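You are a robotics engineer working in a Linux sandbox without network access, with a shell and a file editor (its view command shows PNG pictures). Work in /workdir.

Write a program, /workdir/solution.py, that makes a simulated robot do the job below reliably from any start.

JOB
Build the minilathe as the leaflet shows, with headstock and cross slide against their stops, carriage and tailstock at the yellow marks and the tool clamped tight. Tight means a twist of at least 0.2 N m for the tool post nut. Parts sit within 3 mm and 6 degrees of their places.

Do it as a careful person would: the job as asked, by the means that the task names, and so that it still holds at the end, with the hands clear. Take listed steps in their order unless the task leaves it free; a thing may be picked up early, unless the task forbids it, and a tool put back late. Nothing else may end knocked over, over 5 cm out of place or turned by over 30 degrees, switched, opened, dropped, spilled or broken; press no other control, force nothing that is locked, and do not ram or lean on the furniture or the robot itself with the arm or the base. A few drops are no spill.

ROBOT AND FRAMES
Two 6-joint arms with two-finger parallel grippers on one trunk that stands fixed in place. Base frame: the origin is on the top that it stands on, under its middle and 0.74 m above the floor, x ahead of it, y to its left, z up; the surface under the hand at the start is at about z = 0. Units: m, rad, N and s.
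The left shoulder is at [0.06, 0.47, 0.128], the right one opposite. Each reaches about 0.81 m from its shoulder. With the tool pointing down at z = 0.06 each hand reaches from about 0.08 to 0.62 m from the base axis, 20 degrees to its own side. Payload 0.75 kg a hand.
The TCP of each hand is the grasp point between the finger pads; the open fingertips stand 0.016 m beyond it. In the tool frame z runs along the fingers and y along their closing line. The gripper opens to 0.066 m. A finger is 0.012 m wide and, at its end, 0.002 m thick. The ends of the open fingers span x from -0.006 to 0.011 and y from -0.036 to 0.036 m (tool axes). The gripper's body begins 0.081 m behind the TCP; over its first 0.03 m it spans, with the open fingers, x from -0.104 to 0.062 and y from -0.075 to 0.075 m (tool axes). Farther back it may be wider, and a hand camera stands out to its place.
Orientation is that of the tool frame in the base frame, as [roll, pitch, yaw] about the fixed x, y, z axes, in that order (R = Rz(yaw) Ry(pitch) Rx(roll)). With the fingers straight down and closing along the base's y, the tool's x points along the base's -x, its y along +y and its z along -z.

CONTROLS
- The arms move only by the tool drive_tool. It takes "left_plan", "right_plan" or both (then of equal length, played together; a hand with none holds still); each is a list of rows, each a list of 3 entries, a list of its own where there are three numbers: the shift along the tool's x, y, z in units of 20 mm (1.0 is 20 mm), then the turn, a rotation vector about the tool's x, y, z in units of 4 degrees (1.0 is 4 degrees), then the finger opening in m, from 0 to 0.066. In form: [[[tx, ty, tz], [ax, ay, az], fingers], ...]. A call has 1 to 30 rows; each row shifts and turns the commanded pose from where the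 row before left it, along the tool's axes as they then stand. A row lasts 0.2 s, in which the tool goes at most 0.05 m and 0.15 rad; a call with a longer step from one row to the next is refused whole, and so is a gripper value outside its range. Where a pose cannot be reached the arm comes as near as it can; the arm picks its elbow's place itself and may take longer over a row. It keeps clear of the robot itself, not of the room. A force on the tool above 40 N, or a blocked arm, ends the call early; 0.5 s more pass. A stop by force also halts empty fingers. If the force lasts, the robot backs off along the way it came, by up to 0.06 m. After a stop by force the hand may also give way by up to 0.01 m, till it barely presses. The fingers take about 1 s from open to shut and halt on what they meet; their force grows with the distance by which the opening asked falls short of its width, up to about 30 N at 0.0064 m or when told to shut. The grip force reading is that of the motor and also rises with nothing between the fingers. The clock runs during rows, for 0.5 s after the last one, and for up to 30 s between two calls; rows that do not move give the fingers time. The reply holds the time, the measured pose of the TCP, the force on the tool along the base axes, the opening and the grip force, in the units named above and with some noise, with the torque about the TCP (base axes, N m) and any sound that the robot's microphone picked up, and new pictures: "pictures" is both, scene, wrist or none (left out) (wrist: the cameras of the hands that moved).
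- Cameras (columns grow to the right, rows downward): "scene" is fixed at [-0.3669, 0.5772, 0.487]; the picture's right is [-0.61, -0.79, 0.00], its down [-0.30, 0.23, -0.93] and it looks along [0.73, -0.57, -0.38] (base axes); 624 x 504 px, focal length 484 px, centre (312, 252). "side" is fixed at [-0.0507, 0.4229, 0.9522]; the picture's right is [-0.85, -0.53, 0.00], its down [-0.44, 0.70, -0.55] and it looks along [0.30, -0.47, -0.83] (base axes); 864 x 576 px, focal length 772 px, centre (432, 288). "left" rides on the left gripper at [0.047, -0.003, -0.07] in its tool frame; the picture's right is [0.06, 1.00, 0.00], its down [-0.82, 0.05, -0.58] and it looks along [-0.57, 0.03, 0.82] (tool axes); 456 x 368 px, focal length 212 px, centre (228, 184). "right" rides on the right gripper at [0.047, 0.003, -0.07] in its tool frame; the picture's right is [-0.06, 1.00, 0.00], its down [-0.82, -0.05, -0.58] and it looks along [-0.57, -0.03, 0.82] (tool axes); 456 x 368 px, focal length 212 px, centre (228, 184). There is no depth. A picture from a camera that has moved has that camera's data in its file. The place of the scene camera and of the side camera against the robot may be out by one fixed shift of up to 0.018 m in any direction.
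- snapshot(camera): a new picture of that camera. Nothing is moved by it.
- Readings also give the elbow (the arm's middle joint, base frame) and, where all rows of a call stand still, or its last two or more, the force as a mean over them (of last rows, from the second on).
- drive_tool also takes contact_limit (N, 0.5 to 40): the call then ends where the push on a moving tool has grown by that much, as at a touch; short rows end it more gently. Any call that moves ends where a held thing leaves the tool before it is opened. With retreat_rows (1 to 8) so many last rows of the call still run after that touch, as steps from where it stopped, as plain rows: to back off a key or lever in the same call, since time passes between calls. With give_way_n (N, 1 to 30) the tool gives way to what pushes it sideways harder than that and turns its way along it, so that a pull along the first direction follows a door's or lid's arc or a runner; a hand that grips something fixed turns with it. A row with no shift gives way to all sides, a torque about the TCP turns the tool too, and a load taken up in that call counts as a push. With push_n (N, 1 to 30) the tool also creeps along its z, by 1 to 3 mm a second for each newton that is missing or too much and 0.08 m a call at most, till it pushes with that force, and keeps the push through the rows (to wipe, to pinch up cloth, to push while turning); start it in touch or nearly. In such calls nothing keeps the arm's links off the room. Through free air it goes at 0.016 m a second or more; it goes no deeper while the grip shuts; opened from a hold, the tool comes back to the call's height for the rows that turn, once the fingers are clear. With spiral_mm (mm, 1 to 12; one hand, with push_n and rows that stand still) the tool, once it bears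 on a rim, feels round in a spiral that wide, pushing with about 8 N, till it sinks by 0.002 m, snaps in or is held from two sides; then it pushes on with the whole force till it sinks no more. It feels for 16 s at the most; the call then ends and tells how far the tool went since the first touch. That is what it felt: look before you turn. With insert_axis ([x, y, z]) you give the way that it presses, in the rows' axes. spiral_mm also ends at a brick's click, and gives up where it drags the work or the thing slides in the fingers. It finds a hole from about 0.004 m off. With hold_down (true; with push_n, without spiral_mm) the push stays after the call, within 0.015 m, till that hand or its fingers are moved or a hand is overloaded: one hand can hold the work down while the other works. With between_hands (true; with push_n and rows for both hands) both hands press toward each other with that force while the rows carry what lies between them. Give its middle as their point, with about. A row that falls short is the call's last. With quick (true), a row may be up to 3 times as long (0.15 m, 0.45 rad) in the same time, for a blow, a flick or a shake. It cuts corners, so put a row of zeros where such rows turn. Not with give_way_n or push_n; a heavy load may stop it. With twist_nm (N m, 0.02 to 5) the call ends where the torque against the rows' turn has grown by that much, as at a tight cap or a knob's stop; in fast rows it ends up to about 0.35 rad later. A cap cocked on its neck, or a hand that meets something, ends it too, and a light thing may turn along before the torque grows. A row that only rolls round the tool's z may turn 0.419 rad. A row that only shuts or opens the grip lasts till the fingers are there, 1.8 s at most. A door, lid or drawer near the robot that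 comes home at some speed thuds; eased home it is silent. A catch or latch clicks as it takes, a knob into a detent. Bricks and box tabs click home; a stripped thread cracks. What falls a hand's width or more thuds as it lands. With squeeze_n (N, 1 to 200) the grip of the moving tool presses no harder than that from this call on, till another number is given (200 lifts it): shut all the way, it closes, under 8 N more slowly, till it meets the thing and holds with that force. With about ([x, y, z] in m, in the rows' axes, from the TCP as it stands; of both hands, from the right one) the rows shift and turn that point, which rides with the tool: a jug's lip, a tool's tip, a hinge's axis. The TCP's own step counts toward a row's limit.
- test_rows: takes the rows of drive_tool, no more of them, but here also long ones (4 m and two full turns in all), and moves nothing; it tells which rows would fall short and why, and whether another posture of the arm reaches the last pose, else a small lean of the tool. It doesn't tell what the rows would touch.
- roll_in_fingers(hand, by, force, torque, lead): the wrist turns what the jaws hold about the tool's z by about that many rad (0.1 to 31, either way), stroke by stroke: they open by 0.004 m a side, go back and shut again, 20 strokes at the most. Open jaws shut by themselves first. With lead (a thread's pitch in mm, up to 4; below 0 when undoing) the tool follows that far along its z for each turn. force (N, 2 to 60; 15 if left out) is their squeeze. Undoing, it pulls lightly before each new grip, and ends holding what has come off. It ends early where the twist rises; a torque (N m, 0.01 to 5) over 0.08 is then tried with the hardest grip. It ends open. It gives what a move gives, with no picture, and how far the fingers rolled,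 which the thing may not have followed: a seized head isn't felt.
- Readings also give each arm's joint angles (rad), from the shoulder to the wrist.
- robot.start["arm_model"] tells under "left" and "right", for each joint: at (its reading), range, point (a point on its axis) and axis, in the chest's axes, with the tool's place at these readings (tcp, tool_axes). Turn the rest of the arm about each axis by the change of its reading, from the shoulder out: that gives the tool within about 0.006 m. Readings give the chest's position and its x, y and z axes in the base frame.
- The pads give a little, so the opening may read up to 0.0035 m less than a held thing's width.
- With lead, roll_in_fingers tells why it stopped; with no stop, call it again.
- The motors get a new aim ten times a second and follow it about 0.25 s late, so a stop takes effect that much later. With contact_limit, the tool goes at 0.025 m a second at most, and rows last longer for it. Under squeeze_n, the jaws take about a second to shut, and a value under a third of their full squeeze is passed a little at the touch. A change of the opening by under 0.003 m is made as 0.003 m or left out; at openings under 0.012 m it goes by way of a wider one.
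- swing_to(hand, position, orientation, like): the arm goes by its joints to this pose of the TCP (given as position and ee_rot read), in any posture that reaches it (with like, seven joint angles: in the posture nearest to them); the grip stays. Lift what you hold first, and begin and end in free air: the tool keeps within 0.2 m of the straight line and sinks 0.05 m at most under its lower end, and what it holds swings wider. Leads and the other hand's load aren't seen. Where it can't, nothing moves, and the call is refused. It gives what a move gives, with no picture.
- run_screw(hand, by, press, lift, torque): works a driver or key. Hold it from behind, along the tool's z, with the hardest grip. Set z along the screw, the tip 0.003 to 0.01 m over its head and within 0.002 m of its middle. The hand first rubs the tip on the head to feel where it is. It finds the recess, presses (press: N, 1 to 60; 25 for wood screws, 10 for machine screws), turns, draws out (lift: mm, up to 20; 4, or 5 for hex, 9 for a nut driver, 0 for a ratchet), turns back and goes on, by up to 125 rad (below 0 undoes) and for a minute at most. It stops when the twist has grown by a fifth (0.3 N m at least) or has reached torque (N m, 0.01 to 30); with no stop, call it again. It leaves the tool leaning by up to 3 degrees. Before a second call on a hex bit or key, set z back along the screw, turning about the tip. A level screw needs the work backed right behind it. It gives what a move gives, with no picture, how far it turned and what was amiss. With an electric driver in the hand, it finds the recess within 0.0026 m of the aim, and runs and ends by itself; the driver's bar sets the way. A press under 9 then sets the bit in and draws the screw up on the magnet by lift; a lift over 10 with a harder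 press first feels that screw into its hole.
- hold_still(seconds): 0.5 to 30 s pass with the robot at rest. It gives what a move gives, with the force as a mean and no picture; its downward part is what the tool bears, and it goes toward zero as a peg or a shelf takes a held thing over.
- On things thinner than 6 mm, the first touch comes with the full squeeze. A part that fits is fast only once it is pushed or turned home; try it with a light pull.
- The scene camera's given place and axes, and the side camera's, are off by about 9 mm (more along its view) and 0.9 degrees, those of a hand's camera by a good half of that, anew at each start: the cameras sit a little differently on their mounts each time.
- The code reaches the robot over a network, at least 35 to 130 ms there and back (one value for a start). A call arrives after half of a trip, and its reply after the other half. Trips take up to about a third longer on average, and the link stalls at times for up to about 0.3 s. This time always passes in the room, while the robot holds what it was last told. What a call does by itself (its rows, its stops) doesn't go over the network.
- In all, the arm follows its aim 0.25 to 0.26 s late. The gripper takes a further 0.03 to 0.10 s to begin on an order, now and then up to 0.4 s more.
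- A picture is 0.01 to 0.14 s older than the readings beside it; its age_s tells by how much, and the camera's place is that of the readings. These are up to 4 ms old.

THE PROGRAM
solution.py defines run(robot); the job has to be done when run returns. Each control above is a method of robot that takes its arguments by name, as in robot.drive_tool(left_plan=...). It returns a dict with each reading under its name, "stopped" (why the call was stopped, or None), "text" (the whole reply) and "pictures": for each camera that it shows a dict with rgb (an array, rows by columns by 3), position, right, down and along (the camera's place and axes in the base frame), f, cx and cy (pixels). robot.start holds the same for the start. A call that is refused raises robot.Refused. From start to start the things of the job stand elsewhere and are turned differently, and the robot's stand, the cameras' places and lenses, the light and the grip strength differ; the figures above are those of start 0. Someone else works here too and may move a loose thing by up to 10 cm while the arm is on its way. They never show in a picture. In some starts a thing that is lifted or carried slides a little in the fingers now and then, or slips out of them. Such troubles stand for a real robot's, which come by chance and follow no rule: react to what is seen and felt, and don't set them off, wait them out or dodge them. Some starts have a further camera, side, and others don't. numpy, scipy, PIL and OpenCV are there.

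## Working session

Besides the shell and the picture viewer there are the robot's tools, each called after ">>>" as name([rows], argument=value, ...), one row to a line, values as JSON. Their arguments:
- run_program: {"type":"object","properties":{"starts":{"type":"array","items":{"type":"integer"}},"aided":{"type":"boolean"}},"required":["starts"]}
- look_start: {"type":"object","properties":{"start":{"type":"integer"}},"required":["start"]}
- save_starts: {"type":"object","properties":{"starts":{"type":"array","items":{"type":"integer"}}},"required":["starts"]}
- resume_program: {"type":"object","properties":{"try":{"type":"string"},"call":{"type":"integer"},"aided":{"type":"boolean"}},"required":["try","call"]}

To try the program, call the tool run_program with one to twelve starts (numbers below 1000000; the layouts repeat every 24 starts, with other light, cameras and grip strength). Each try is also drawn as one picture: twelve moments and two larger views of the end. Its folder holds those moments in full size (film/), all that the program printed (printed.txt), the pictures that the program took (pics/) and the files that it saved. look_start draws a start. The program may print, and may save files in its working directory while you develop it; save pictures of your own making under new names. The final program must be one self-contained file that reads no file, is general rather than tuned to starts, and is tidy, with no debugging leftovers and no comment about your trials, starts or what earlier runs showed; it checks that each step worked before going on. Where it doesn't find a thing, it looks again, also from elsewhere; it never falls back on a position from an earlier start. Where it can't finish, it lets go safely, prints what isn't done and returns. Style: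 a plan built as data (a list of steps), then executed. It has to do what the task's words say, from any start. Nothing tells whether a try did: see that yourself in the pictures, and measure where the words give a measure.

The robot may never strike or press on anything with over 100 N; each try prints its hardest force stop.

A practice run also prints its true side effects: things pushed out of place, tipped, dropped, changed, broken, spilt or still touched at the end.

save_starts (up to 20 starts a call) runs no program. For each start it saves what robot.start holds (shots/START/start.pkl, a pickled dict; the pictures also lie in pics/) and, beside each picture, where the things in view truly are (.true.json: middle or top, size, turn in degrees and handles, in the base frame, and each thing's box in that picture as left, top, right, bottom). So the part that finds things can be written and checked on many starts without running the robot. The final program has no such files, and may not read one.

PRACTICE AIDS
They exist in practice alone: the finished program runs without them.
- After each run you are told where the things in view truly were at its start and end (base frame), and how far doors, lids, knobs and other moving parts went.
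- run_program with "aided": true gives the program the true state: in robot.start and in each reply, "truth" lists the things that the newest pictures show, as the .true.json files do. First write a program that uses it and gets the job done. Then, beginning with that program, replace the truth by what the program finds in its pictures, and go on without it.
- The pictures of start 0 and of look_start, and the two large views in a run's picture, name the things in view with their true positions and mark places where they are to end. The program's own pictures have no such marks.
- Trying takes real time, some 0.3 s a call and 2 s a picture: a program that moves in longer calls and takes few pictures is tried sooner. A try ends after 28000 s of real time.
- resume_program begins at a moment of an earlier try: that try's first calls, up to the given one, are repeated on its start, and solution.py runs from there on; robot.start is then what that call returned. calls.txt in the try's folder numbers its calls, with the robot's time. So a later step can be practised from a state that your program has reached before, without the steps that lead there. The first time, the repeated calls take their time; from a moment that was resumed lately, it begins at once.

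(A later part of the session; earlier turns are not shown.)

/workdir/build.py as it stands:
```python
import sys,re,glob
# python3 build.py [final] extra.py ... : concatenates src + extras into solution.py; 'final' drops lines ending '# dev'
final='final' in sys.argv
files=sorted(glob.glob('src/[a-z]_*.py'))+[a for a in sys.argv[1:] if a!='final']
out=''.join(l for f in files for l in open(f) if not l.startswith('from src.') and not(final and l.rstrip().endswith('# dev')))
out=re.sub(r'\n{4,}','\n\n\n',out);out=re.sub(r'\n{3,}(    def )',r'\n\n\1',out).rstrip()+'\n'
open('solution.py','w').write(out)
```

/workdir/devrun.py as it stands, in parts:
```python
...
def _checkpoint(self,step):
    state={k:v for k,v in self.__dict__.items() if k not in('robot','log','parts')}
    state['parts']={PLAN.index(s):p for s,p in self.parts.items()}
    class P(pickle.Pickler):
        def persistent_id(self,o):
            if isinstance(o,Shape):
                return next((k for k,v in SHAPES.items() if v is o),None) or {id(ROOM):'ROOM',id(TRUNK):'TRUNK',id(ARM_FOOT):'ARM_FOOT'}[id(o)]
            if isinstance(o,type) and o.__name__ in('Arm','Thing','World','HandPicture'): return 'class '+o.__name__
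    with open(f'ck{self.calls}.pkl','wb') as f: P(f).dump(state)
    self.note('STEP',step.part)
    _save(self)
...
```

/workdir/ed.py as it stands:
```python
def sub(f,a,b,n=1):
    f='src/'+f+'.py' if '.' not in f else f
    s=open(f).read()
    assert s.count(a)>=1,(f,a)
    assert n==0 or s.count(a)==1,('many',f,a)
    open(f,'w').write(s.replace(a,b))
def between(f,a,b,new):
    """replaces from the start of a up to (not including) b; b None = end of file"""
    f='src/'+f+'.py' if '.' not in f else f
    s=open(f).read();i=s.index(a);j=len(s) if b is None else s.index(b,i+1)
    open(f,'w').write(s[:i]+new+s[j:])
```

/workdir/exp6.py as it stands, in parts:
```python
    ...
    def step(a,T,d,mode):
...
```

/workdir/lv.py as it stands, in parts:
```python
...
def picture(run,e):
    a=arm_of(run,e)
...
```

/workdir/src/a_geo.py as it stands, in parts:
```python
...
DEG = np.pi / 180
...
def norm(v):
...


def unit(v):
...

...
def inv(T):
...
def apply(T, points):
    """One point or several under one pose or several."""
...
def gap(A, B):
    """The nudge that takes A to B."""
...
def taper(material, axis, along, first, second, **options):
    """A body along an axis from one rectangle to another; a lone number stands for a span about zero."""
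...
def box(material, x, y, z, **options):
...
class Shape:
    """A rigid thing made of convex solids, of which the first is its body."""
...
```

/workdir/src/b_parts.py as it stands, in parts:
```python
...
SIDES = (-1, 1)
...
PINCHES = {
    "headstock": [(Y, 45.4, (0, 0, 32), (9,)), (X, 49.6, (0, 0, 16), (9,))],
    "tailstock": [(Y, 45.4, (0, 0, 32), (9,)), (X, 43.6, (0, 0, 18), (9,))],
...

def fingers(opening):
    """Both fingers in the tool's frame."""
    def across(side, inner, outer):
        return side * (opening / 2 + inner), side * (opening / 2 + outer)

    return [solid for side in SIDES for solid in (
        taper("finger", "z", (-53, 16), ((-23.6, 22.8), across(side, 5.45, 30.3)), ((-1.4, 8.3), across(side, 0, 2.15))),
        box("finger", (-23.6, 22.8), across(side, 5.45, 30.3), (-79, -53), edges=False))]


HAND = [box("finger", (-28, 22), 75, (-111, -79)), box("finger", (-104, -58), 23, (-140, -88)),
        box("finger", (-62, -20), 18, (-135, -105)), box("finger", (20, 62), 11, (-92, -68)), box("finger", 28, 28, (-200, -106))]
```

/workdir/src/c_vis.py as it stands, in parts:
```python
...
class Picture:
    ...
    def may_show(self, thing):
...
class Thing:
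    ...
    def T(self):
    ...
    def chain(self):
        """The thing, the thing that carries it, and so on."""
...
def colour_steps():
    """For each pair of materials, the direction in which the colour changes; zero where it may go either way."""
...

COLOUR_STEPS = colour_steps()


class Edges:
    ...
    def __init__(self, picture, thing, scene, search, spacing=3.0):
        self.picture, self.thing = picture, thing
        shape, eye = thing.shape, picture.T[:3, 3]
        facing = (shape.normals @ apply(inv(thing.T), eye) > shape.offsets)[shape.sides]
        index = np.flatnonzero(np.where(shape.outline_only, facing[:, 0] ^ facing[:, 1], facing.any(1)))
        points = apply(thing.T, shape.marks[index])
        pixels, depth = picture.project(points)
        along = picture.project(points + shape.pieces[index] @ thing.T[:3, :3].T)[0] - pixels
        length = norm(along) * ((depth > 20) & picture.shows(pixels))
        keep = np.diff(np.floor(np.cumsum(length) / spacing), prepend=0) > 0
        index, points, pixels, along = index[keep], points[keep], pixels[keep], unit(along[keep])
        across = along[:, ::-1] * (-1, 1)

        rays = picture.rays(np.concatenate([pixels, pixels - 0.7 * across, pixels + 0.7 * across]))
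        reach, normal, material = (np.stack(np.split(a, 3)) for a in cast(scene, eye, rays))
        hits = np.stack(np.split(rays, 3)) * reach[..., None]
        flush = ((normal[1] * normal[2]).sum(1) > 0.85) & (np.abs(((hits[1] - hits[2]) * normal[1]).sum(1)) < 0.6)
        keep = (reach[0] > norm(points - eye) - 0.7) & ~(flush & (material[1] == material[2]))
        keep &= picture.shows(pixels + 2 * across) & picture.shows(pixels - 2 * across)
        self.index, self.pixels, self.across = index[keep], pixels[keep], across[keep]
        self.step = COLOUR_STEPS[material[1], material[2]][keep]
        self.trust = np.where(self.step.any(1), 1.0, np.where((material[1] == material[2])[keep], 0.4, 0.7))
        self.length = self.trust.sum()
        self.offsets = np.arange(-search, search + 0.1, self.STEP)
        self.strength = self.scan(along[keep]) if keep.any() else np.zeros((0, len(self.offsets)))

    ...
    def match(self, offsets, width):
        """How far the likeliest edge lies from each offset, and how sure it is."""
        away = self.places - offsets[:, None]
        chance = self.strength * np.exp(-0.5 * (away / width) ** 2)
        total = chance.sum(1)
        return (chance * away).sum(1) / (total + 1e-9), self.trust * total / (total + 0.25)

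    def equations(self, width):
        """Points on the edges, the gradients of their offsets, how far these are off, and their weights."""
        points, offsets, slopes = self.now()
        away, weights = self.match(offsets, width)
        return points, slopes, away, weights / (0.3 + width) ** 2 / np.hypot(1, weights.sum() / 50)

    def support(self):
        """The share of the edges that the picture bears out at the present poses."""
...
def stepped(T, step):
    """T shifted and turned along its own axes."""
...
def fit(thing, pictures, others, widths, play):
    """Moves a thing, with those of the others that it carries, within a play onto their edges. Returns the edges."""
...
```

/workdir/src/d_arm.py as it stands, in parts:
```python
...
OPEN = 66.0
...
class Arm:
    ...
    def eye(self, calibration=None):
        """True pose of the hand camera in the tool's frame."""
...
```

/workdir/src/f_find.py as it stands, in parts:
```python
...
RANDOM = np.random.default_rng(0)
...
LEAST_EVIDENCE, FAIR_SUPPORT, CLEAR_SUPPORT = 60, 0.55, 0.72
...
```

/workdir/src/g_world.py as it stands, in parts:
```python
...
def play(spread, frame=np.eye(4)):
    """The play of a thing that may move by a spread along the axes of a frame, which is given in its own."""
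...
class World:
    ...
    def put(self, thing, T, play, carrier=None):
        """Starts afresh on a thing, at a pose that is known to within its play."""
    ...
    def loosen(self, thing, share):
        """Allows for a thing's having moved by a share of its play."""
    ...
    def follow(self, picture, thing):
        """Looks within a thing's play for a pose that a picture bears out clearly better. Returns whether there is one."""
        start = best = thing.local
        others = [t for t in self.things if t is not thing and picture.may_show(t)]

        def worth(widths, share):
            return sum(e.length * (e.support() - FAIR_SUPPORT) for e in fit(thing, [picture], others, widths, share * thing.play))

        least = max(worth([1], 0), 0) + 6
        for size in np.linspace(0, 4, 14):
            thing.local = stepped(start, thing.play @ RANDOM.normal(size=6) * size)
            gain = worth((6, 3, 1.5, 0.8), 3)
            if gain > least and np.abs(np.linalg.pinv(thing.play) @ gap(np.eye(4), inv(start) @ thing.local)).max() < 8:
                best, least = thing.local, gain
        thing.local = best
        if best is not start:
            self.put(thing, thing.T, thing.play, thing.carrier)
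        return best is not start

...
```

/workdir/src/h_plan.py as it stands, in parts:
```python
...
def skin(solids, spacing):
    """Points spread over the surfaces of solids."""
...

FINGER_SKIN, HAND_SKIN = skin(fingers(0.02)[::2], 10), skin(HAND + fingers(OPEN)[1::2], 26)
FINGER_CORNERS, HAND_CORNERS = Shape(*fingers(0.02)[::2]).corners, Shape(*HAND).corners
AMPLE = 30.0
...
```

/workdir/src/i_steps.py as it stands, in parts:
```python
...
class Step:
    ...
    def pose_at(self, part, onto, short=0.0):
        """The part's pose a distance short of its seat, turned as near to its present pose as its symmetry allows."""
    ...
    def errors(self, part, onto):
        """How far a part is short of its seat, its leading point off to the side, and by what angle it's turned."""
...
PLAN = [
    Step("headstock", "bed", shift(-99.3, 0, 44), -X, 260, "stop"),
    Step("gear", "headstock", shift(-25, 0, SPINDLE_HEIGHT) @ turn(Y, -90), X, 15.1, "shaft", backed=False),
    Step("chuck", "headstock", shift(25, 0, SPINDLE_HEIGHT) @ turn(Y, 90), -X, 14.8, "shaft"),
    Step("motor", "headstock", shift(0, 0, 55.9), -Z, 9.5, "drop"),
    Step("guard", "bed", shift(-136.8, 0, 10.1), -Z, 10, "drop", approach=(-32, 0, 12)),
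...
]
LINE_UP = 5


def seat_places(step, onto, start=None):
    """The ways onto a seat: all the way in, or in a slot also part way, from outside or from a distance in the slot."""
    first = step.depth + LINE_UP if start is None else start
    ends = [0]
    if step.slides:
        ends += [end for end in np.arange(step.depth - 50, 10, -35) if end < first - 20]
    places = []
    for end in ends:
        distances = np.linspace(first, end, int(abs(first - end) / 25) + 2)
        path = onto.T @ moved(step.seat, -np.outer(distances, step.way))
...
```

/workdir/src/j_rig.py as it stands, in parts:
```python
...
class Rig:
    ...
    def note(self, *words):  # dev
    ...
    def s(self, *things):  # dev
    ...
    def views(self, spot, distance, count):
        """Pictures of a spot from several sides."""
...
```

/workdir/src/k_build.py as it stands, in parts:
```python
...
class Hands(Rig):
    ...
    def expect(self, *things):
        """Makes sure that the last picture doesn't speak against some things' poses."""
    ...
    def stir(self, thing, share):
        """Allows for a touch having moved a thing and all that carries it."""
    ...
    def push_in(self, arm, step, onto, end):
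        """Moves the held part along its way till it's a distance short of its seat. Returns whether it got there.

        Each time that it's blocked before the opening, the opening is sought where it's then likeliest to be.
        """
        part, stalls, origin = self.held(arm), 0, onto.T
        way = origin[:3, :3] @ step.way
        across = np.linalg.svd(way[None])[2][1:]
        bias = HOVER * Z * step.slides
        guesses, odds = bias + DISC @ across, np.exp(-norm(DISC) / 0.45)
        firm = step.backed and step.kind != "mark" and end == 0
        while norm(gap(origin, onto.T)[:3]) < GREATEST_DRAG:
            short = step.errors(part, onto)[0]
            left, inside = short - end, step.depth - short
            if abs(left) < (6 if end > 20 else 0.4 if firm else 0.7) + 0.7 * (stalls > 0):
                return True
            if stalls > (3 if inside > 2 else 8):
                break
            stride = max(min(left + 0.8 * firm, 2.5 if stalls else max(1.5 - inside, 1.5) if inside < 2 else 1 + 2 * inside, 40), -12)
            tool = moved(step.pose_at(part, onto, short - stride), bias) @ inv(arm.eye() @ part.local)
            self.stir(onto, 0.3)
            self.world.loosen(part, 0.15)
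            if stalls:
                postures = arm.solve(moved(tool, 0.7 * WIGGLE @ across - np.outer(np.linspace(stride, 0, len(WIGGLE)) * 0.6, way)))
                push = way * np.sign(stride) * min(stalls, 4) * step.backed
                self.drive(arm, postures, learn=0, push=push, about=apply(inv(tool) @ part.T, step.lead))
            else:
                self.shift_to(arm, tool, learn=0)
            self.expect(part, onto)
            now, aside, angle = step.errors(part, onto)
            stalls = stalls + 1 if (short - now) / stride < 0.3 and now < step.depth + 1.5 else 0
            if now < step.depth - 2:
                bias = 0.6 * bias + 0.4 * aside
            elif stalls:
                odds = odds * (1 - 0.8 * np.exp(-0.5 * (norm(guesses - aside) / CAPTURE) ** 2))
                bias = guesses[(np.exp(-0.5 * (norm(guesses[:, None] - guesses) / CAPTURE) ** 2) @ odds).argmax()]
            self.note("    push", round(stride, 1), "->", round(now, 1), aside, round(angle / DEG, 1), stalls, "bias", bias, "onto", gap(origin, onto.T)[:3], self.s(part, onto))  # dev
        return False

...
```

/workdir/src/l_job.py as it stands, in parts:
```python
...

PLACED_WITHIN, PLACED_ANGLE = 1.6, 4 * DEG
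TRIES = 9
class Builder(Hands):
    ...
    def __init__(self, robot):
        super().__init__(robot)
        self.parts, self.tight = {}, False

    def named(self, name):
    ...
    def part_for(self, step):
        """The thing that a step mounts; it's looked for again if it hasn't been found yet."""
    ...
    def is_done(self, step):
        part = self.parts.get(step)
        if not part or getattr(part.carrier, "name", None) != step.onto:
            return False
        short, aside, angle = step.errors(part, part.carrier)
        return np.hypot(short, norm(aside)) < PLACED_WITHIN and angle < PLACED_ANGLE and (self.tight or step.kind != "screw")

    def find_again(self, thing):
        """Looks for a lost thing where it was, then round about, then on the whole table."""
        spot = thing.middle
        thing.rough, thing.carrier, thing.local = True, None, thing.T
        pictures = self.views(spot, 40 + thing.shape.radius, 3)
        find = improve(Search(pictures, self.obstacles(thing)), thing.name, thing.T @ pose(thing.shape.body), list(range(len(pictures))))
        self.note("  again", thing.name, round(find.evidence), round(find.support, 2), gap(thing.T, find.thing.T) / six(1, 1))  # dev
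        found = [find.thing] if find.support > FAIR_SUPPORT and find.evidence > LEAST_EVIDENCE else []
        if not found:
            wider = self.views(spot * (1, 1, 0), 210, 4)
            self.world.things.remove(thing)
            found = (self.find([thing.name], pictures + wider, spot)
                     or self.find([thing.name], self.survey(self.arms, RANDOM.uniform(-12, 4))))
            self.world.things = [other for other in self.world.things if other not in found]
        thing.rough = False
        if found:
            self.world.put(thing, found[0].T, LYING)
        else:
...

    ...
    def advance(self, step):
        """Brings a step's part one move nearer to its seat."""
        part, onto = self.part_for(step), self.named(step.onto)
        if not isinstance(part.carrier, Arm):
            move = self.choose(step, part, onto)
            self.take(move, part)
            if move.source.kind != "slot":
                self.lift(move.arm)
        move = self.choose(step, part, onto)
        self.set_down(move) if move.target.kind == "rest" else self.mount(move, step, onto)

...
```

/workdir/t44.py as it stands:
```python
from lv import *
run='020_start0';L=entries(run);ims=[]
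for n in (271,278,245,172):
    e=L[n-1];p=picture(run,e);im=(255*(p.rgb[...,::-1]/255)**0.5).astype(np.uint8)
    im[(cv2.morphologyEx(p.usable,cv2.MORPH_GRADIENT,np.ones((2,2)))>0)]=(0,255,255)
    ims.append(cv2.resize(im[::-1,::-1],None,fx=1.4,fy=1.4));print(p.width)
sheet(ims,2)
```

View /workdir/v/a.png

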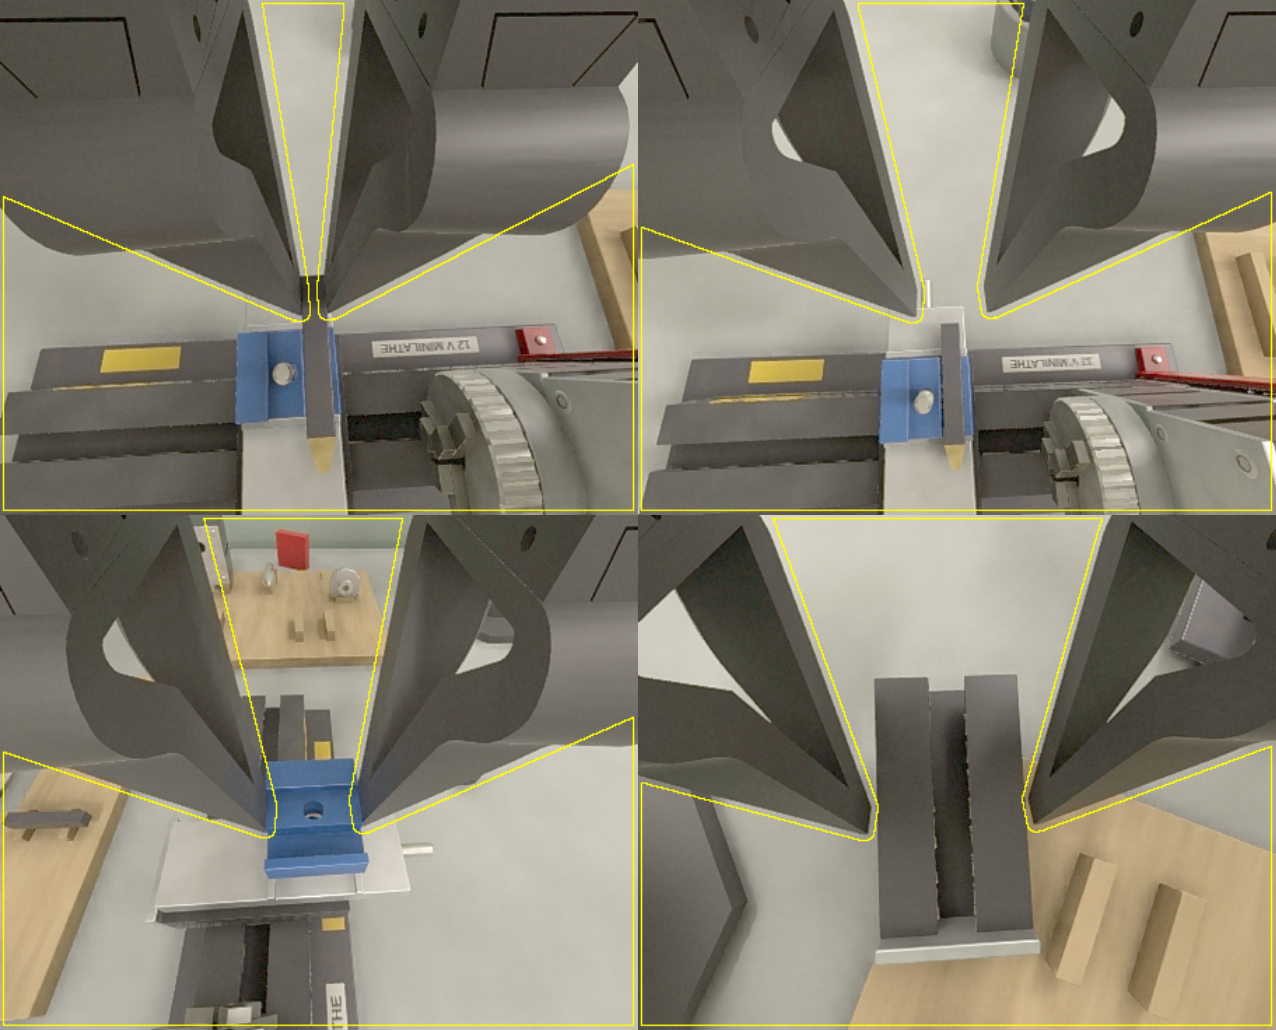

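```bash
cd /workdir && export OMP_NUM_THREADS=1 && python3 - <<'E'
from ed import *
between('b_parts','def fingers(opening):','HAND = [','''def fingers(opening):
    """In the tool's frame: the blades of both fingers, their knuckles and their roots."""
    def across(side, inner, outer):
        return side * (opening / 2 + inner), side * (opening / 2 + outer)

    return [*(taper("finger", "z", (-53, 16), ((-23.6, 22.8), across(side, 5.45, 30.3)), ((-1.4, 8.3), across(side, 0, 2.15)))
              for side in SIDES),
            *(box("finger", (-23.6, 23.5), across(side, 12, 31), (-53, -38), edges=False) for side in SIDES),
            *(box("finger", (-23.6, 22.8), across(side, 5.45, 30.3), (-79, -53), edges=False) for side in SIDES)]


''')
sub('h_plan','skin(fingers(0.02)[::2], 10), skin(HAND + fingers(OPEN)[1::2], 26)','skin(fingers(0.02)[:4], 10), skin(HAND + fingers(OPEN)[4:], 26)')
sub('h_plan','Shape(*fingers(0.02)[::2]).corners','Shape(*fingers(0.02)[:4]).corners')
sub('c_vis','''        self.length = self.trust.sum()
''','''        self.length, self.roughness = self.trust.sum(), MODEL_ERROR * picture.f / depth[spaced][keep]
''')
sub('c_vis','''        keep = np.diff(np.floor(np.cumsum(length) / spacing), prepend=0) > 0
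        index, points, pixels, along = index[keep], points[keep], pixels[keep], unit(along[keep])
''','''        spaced = np.diff(np.floor(np.cumsum(length) / spacing), prepend=0) > 0
        index, points, pixels, along = index[spaced], points[spaced], pixels[spaced], unit(along[spaced])
''')
sub('c_vis','''np.exp(-0.5 * (away / width) ** 2)''','''np.exp(-0.5 * away ** 2 / (width ** 2 + self.roughness[:, None] ** 2))''')
sub('c_vis','''weights / (0.3 + width) ** 2 / np.hypot''','''weights / ((0.3 + width) ** 2 + self.roughness ** 2) / np.hypot''')
sub('c_vis','''COLOUR_STEPS = colour_steps()
''','''COLOUR_STEPS = colour_steps()
MODEL_ERROR = 0.2
''')
sub('g_world','''        start = best = thing.local
        others = [t for t in self.things if t is not thing and picture.may_show(t)]

        def worth(widths, share):
            return sum(e.length * (e.support() - FAIR_SUPPORT) for e in fit(thing, [picture], others, widths, share * thing.play))

        least = max(worth([1], 0), 0) + 6
        for size in np.linspace(0, 4, 14):
            thing.local = stepped(start, thing.play @ RANDOM.normal(size=6) * size)
            gain = worth((6, 3, 1.5, 0.8), 3)
            if gain > least and np.abs(np.linalg.pinv(thing.play) @ gap(np.eye(4), inv(start) @ thing.local)).max() < 8:
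''','''        start = best = thing.local
        others = [t for t in self.things if t is not thing and picture.may_show(t)]
        slack = thing.play * (norm(thing.play.T) > 1 if len(thing.chain) > 1 else 1)

        def worth(widths, share):
            return sum(e.length * (e.support() - 0.62) for e in fit(thing, [picture], others, widths, share * slack))

        least = max(worth([1], 0), 0) + 7
        for size in np.linspace(0, 4, 12):
            thing.local = stepped(start, slack @ RANDOM.normal(size=6) * size)
            gain = worth((6, 3, 1.5, 0.8), 3)
            if gain > least and np.abs(np.linalg.pinv(slack) @ gap(np.eye(4), inv(start) @ thing.local)).max() < 8:
''')
sub('l_job','''        part, onto = self.part_for(step), self.named(step.onto)
        if not isinstance(part.carrier, Arm):
''','''        part, onto = self.part_for(step), self.named(step.onto)
        if part.carrier is onto and step.errors(part, onto)[0] < 4:
            self.inspect(step)
            if self.is_done(step):
                return
        if not isinstance(part.carrier, Arm):
''')
sub('l_job','''    def find_again(self, thing):''','''    def inspect(self, step):
        """Measures afresh how far a mounted part is from its seat."""
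        part = self.parts[step]
        self.tag = "inspect " + part.name  # dev
        before = step.errors(part, part.carrier)  # dev
        self.world.put(part, step.pose_at(part, part.carrier, step.errors(part, part.carrier)[0]), step.play, part.carrier)
        self.views(part.middle, 45 + part.shape.radius, 2)
        self.note("  inspected", part.name, *(f"{a:.1f} {b} {c / DEG:.1f}" for a, b, c in (before, step.errors(part, part.carrier))), self.s(part))  # dev
        self.expect(part)

    def find_again(self, thing):''')
sub('l_job','''        return np.hypot(short, norm(aside)) < PLACED_WITHIN and angle''','''        return max(abs(short), norm(aside)) < PLACED_WITHIN and angle''')
sub('l_job','PLACED_WITHIN, PLACED_ANGLE = 1.6, 4 * DEG','PLACED_WITHIN, PLACED_ANGLE = 1.7, 4 * DEG')
E
python3 t44.py; python3 build.py devrun.py; tail -42 runs/020_start0/printed.txt | head -3; ls runs/020_start0/ck*; grep -n "STEP" runs/020_start2/printed.txt | head -12
```

```text
7.0
22.9
29.2
53.8
   795 c325 p262   released 0.2 [-0.02  0.54  0.3 ] 0.2 0.89/139
   795 c325 p262 STEP tool
   795 c325 p262  plan tool right cost 7.3 drop 0 w 8 tilt 15 16
runs/020_start0/ck121.pkl
runs/020_start0/ck143.pkl
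runs/020_start0/ck156.pkl
runs/020_start0/ck179.pkl
runs/020_start0/ck202.pkl
runs/020_start0/ck228.pkl
runs/020_start0/ck253.pkl
runs/020_start0/ck269.pkl
runs/020_start0/ck283.pkl
runs/020_start0/ck312.pkl
runs/020_start0/ck325.pkl
runs/020_start0/ck344.pkl
runs/020_start0/ck69.pkl
runs/020_start0/ck98.pkl
13:   342 c68 p54 STEP headstock
37:   396 c97 p80 STEP gear
54:   440 c122 p101 STEP chuck
70:   479 c143 p119 STEP motor
88:   518 c166 p139 STEP guard
106:   556 c189 p159 STEP carriage
129:   606 c218 p184 STEP slide
133:   621 c226 p192 STEP slide
150:   662 c248 p210 STEP headstock
152:   662 c248 p210 STEP headstock
154:   662 c248 p210 STEP headstock
156:   662 c248 p210 STEP headstock
```

View /workdir/v/a.png

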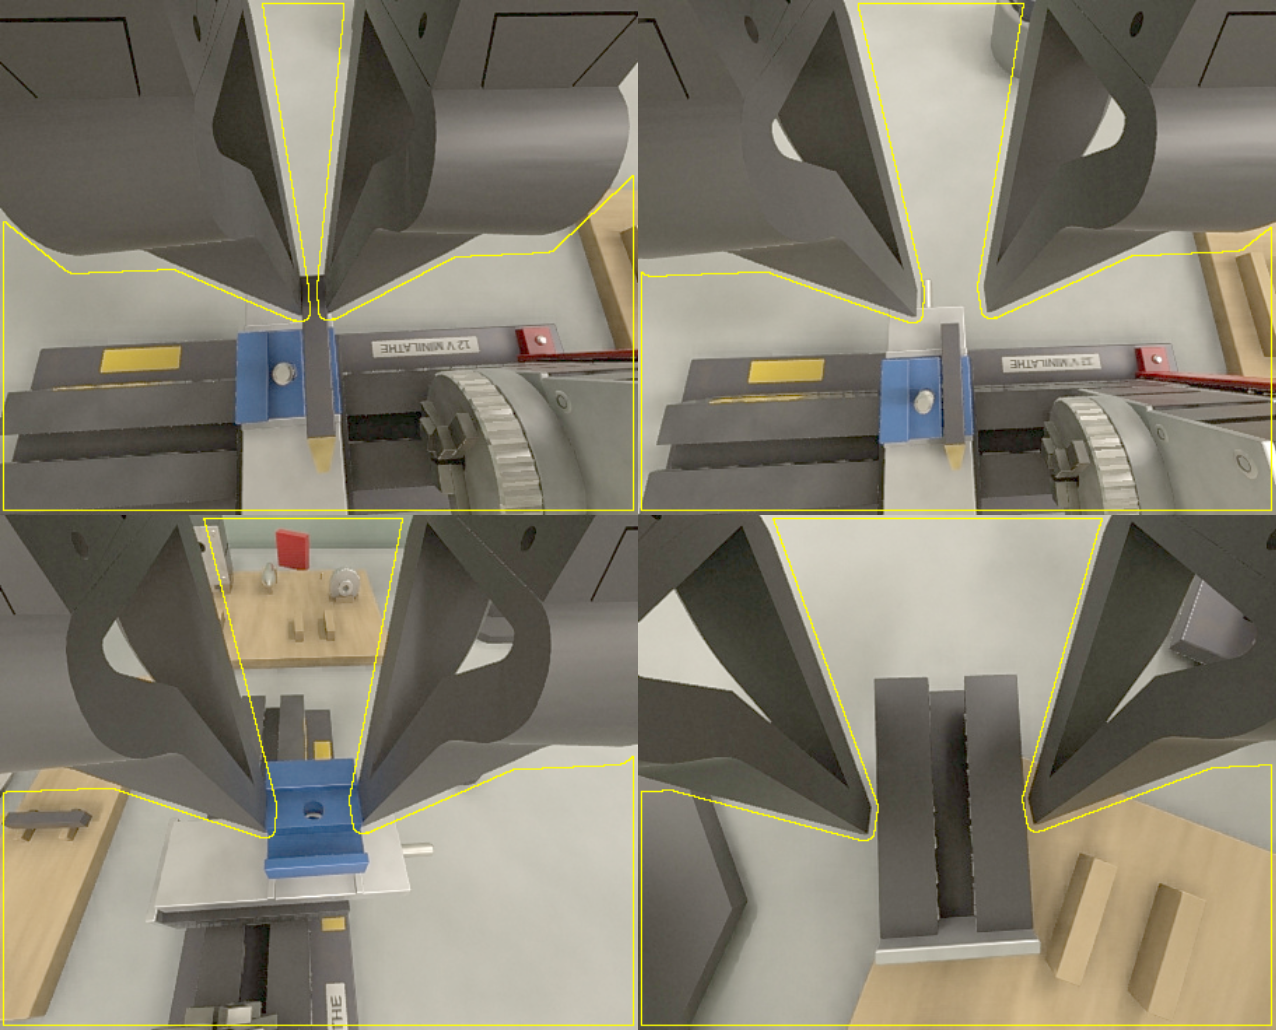

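```bash
cd /workdir && export OMP_NUM_THREADS=1 && python3 - <<'E'
from ed import *
sub('b_parts','(-53, -38)','(-53, -41)')
sub('b_parts','''"headstock": [(Y, 45.4, (0, 0, 32), (9,)), (X, 49.6, (0, 0, 16), (9,))],''','''"headstock": [(Y, 45.4, (0, 0, 32), (9,)), (X, 49.6, (0, 0, 16), (9,)), (Y, 45.4, (13, 0, 44), (6,))],''')
sub('i_steps','''LINE_UP = 5
''','''LINE_UP = 5


def way_home(thing):
    """The shift that would bring a mounted thing to its place, by its own slot and those of the parts that carry it."""
    total = np.zeros(3)
    for link, step in product(thing.chain[:-1], PLAN):
        if step.slides and step.part == link.name:
            short = step.errors(link, link.carrier)[0]
            total += link.carrier.T[:3, :3] @ step.way * (max(short, 0) if step.kind == "stop" else short)
    return total
''')
sub('k_build','''        Each time that it's blocked before the opening, the opening is sought where it's then likeliest to be.
''','''        Each time that it's blocked before the opening, the opening is sought where it's then likeliest to be. Once it's
        in, it steers what it's mounted on back to its place.
''')
sub('k_build','''            left, inside = short - end, step.depth - short
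''','''            inside = step.depth - short
            home = way_home(onto) * (inside > 3 and end < step.depth)
            left = short - end + firm * max(home @ way - 0.4, 0)
''')
sub('k_build','''short - stride), bias) @ inv''','''short - stride), bias + np.clip(across @ home, -2, 2) @ across) @ inv''')
sub('k_build','''            self.stir(onto, 0.3)
            self.world.loosen(part, 0.15)
''','''            before = apply(part.T, step.lead)
            self.stir(onto, 0.3)
            self.world.loosen(part, 0.15)
''')
sub('k_build','''            stalls = stalls + 1 if (short - now) / stride < 0.3 and now < step.depth + 1.5 else 0
''','''            gain = (apply(part.T, step.lead) - before) @ way if firm and now < 1.5 else short - now
            stalls = stalls + 1 if gain / stride < 0.3 and now < step.depth + 1.5 else 0
''')
sub('l_job','PLACED_WITHIN, PLACED_ANGLE = 1.7, 4 * DEG','''# How near its seat a part has to be: the first figure, and each next one after a further try to do better.
PLACED_WITHIN, PLACED_ANGLE = (1.3, 1.7, 2.1, 2.4), 4 * DEG''')
sub('l_job','''        self.parts, self.tight = {}, False
''','''        self.parts, self.corrections, self.tight = {}, dict.fromkeys(PLAN, 0), False
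''')
sub('l_job','''        return max(abs(short), norm(aside)) < PLACED_WITHIN and angle''','''        within = PLACED_WITHIN[min(self.corrections[step], len(PLACED_WITHIN) - 1)]
        return abs(short) < within and norm(aside) < PLACED_WITHIN[-1] and angle''')
sub('l_job','''            if self.is_done(step):
                return
''','''            if self.is_done(step):
                return
            self.corrections[step] += 1
''')
sub('devrun.py',"if k not in('robot','log','parts')}","if k not in('robot','log','parts','corrections')}")
E
python3 build.py devrun.py; echo /workdir/runs/020_start0/ck325.pkl > resume.txt
```

```text
(no output)
```

>>> resume_program(try="020_start0", call=325)

```text
start 0: the program ran to its end; ended at 2755 s after 418 calls; force stops 0; side effects: none; picture: runs/021_start0/film.png
truly, at the start (base frame, m): lathe bed middle [0.332, -0.104, 0.026], turned -90.0 degrees; headstock middle [0.367, -0.346, 0.05], turned 64.0 degrees; spindle gear middle [0.271, 0.255, 0.033], turned -86.0 degrees; motor unit middle [0.431, 0.109, 0.032], turned -88.0 degrees; gear guard middle [0.384, 0.25, 0.078], turned -93.0 degrees; lathe chuck middle [0.31, 0.191, 0.035], turned -100.0 degrees; carriage middle [0.223, -0.362, 0.029], turned -155.0 degrees; cross slide middle [0.146, 0.173, 0.028], turned -95.0 degrees; tool post middle [0.162, -0.07, 0.006], turned 40.0 degrees; turning tool middle [0.473, -0.154, 0.023], turned -91.0 degrees; clamp ring middle [0.48, -0.065, 0.016], turned -146.0 degrees; tailstock middle [0.42, -0.492, 0.046], turned -89.0 degrees; tail centre middle [0.349, -0.477, 0.028], turned 91.0 degrees; end stop middle [0.321, -0.572, 0.021], turned -117.0 degrees; handwheel middle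 [0.233, 0.197, 0.029], turned -93.0 degrees; handwheel middle [0.259, -0.445, 0.029], turned -94.0 degrees
truly, at the end (base frame, m): lathe bed middle [0.332, -0.104, 0.026], turned -90.0 degrees; headstock middle [0.332, -0.005, 0.071], turned -90.0 degrees; spindle gear middle [0.332, 0.027, 0.082], turned 98.0 degrees; motor unit middle [0.401, -0.157, 0.033], turned 4.0 degrees; gear guard middle [0.163, -0.169, 0.017], turned -88.0 degrees; lathe chuck middle [0.332, -0.045, 0.081], turned 0.0 degrees; carriage middle [0.332, -0.109, 0.049], turned -90.0 degrees; cross slide middle [0.31, -0.109, 0.074], turned -91.0 degrees; tool post middle [0.306, -0.109, 0.076], turned -90.0 degrees; turning tool middle [0.304, -0.099, 0.078], turned -90.0 degrees; clamp ring middle [0.306, -0.109, 0.086], turned -74.0 degrees; tailstock middle [0.42, -0.492, 0.046], turned -89.0 degrees; tail centre middle [0.349, -0.477, 0.028], turned 91.0 degrees; end stop middle [0.321, -0.572, 0.021], turned -117.0 degrees; handwheel middle [0.233, 0.197, 0.03], turned -93.0 degrees; handwheel middle [0.259, -0.445, 0.029], turned -96.0 degrees
2]
  1179 c459 p103   followed right tray [  0.52 205.  ] 0.68/206 [ 0.5   2.94 -0.   -0.   -0.   -0.15]
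  1189 c461 p105   followed back tray [  0.47 130.  ] 0.67/130 [ 3.43  0.    0.    0.   -0.   -0.15]
  1326 c485 p127 rough []
  1326 c485 p127 STEP nut
  1341 c487 p128   followed right tray [  0.52 131.  ] 0.70/132 [ 0.32 -2.57  0.   -0.   -0.   -0.22]
  1356 c490 p131   followed back tray [  0.51 216.  ] 0.70/216 [-2.51  0.36 -0.    0.   -0.   -0.13]
  1499 c516 p155 rough []
nut: no nut is to be seen
  1499 c516 p155 STEP nut
  1540 c524 p161   followed back tray [  0.4 155.6] 0.73/156 [ 3.12  0.33  0.    0.   -0.   -0.01]
  1669 c548 p183 rough [[('nut', 79, 0.49)]]
  1669 c548 p183 close nut [354.14  35.21  19.98] 0 [('nut', 45, 0.0)]
nut: no nut is to be seen
  1669 c548 p183 STEP nut
  1848 c581 p211 rough []
nut: no nut is to be seen
  1848 c581 p211 STEP nut
  2026 c615 p239 rough [[('nut', 61, 0.26)]]
  2026 c615 p239 close nut [313.05  36.83  27.5 ] 0 [('nut', 34, 0.15)]
nut: no nut is to be seen
  2026 c615 p239 STEP nut
  2058 c620 p243   followed back tray [  0.51 227.6 ] 0.69/227 [-2.39 -0.16 -0.    0.   -0.   -0.13]
  2068 c622 p245   followed back tray [  0.52 122.  ] 0.68/122 [ 3.9   0.29  0.    0.   -0.   -0.03]
  2096 c627 p250   followed right tray [  0.39 191.  ] 0.70/192 [-2.28  2.93 -0.    0.    0.    0.26]
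  2210 c646 p267 rough []
nut: no nut is to be seen
  2210 c646 p267 STEP nut
  2226 c648 p268   followed right tray [  0.42 128.  ] 0.70/131 [ 1.38 -2.3   0.   -0.   -0.   -0.31]
  2278 c658 p278   followed right tray [  0.43 191.  ] 0.71/190 [-2.77  3.16 -0.    0.    0.    0.2 ]
  2392 c677 p295 rough [[('nut', 88, 0.33)]]
  2392 c677 p295 close nut [352.89  35.28  19.19] 0 [('nut', 49, 0.33)]
nut: no nut is to be seen
  2392 c677 p295 STEP nut
  2415 c680 p296   followed right tray [  0.42 128.  ] 0.73/128 [ 1.3  -2.25  0.   -0.   -0.   -0.27]
  2572 c709 p323 rough []
nut: no nut is to be seen
  2572 c709 p323 STEP nut
  2755 c743 p351 rough []
nut: no nut is to be seen
  2755 c743 p351 LEFT ['nut', 'tailstock', 'centre', 'stop', 'wheel', 'wheel']
headstock 0.4 [ 0.23  0.   -0.13] 0.3
gear 1.1 [ 0.05 -0.   -0.04] 0.5
chuck 0.5 [ 0.2  -0.   -0.34] 0.6
motor 0.2 [ 0.33  0.29 -0.  ] 0.7
guard -0.1 [-0.05 -0.62 -0.  ] 0.7
carriage -0.8 [ 0.09  0.   -0.28] 0.2
slide 0.3 [ 0.   -0.28  0.38] 0.5
post 0.3 [ 0.17 -0.   -0.  ] 0.6
tool 0.0 [ 0.07 -0.07 -0.  ] 0.6
ring -0.1 [ 0.23  0.22 -0.  ] 0.5
  2755 c743 p351 cpu 341.860922801
```

```bash
cd /workdir && wc -l src/*.py && ls runs | tail -8
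```

```text
   231 src/a_geo.py
   151 src/b_parts.py
   198 src/c_vis.py
   145 src/d_arm.py
   117 src/e_calib.py
   314 src/f_find.py
   129 src/g_world.py
   296 src/h_plan.py
   103 src/i_steps.py
   219 src/j_rig.py
   215 src/k_build.py
   134 src/l_job.py
  2252 total
016_start0
016_start2
017_start3
018_start3
019_start3
020_start0
020_start2
021_start0
```

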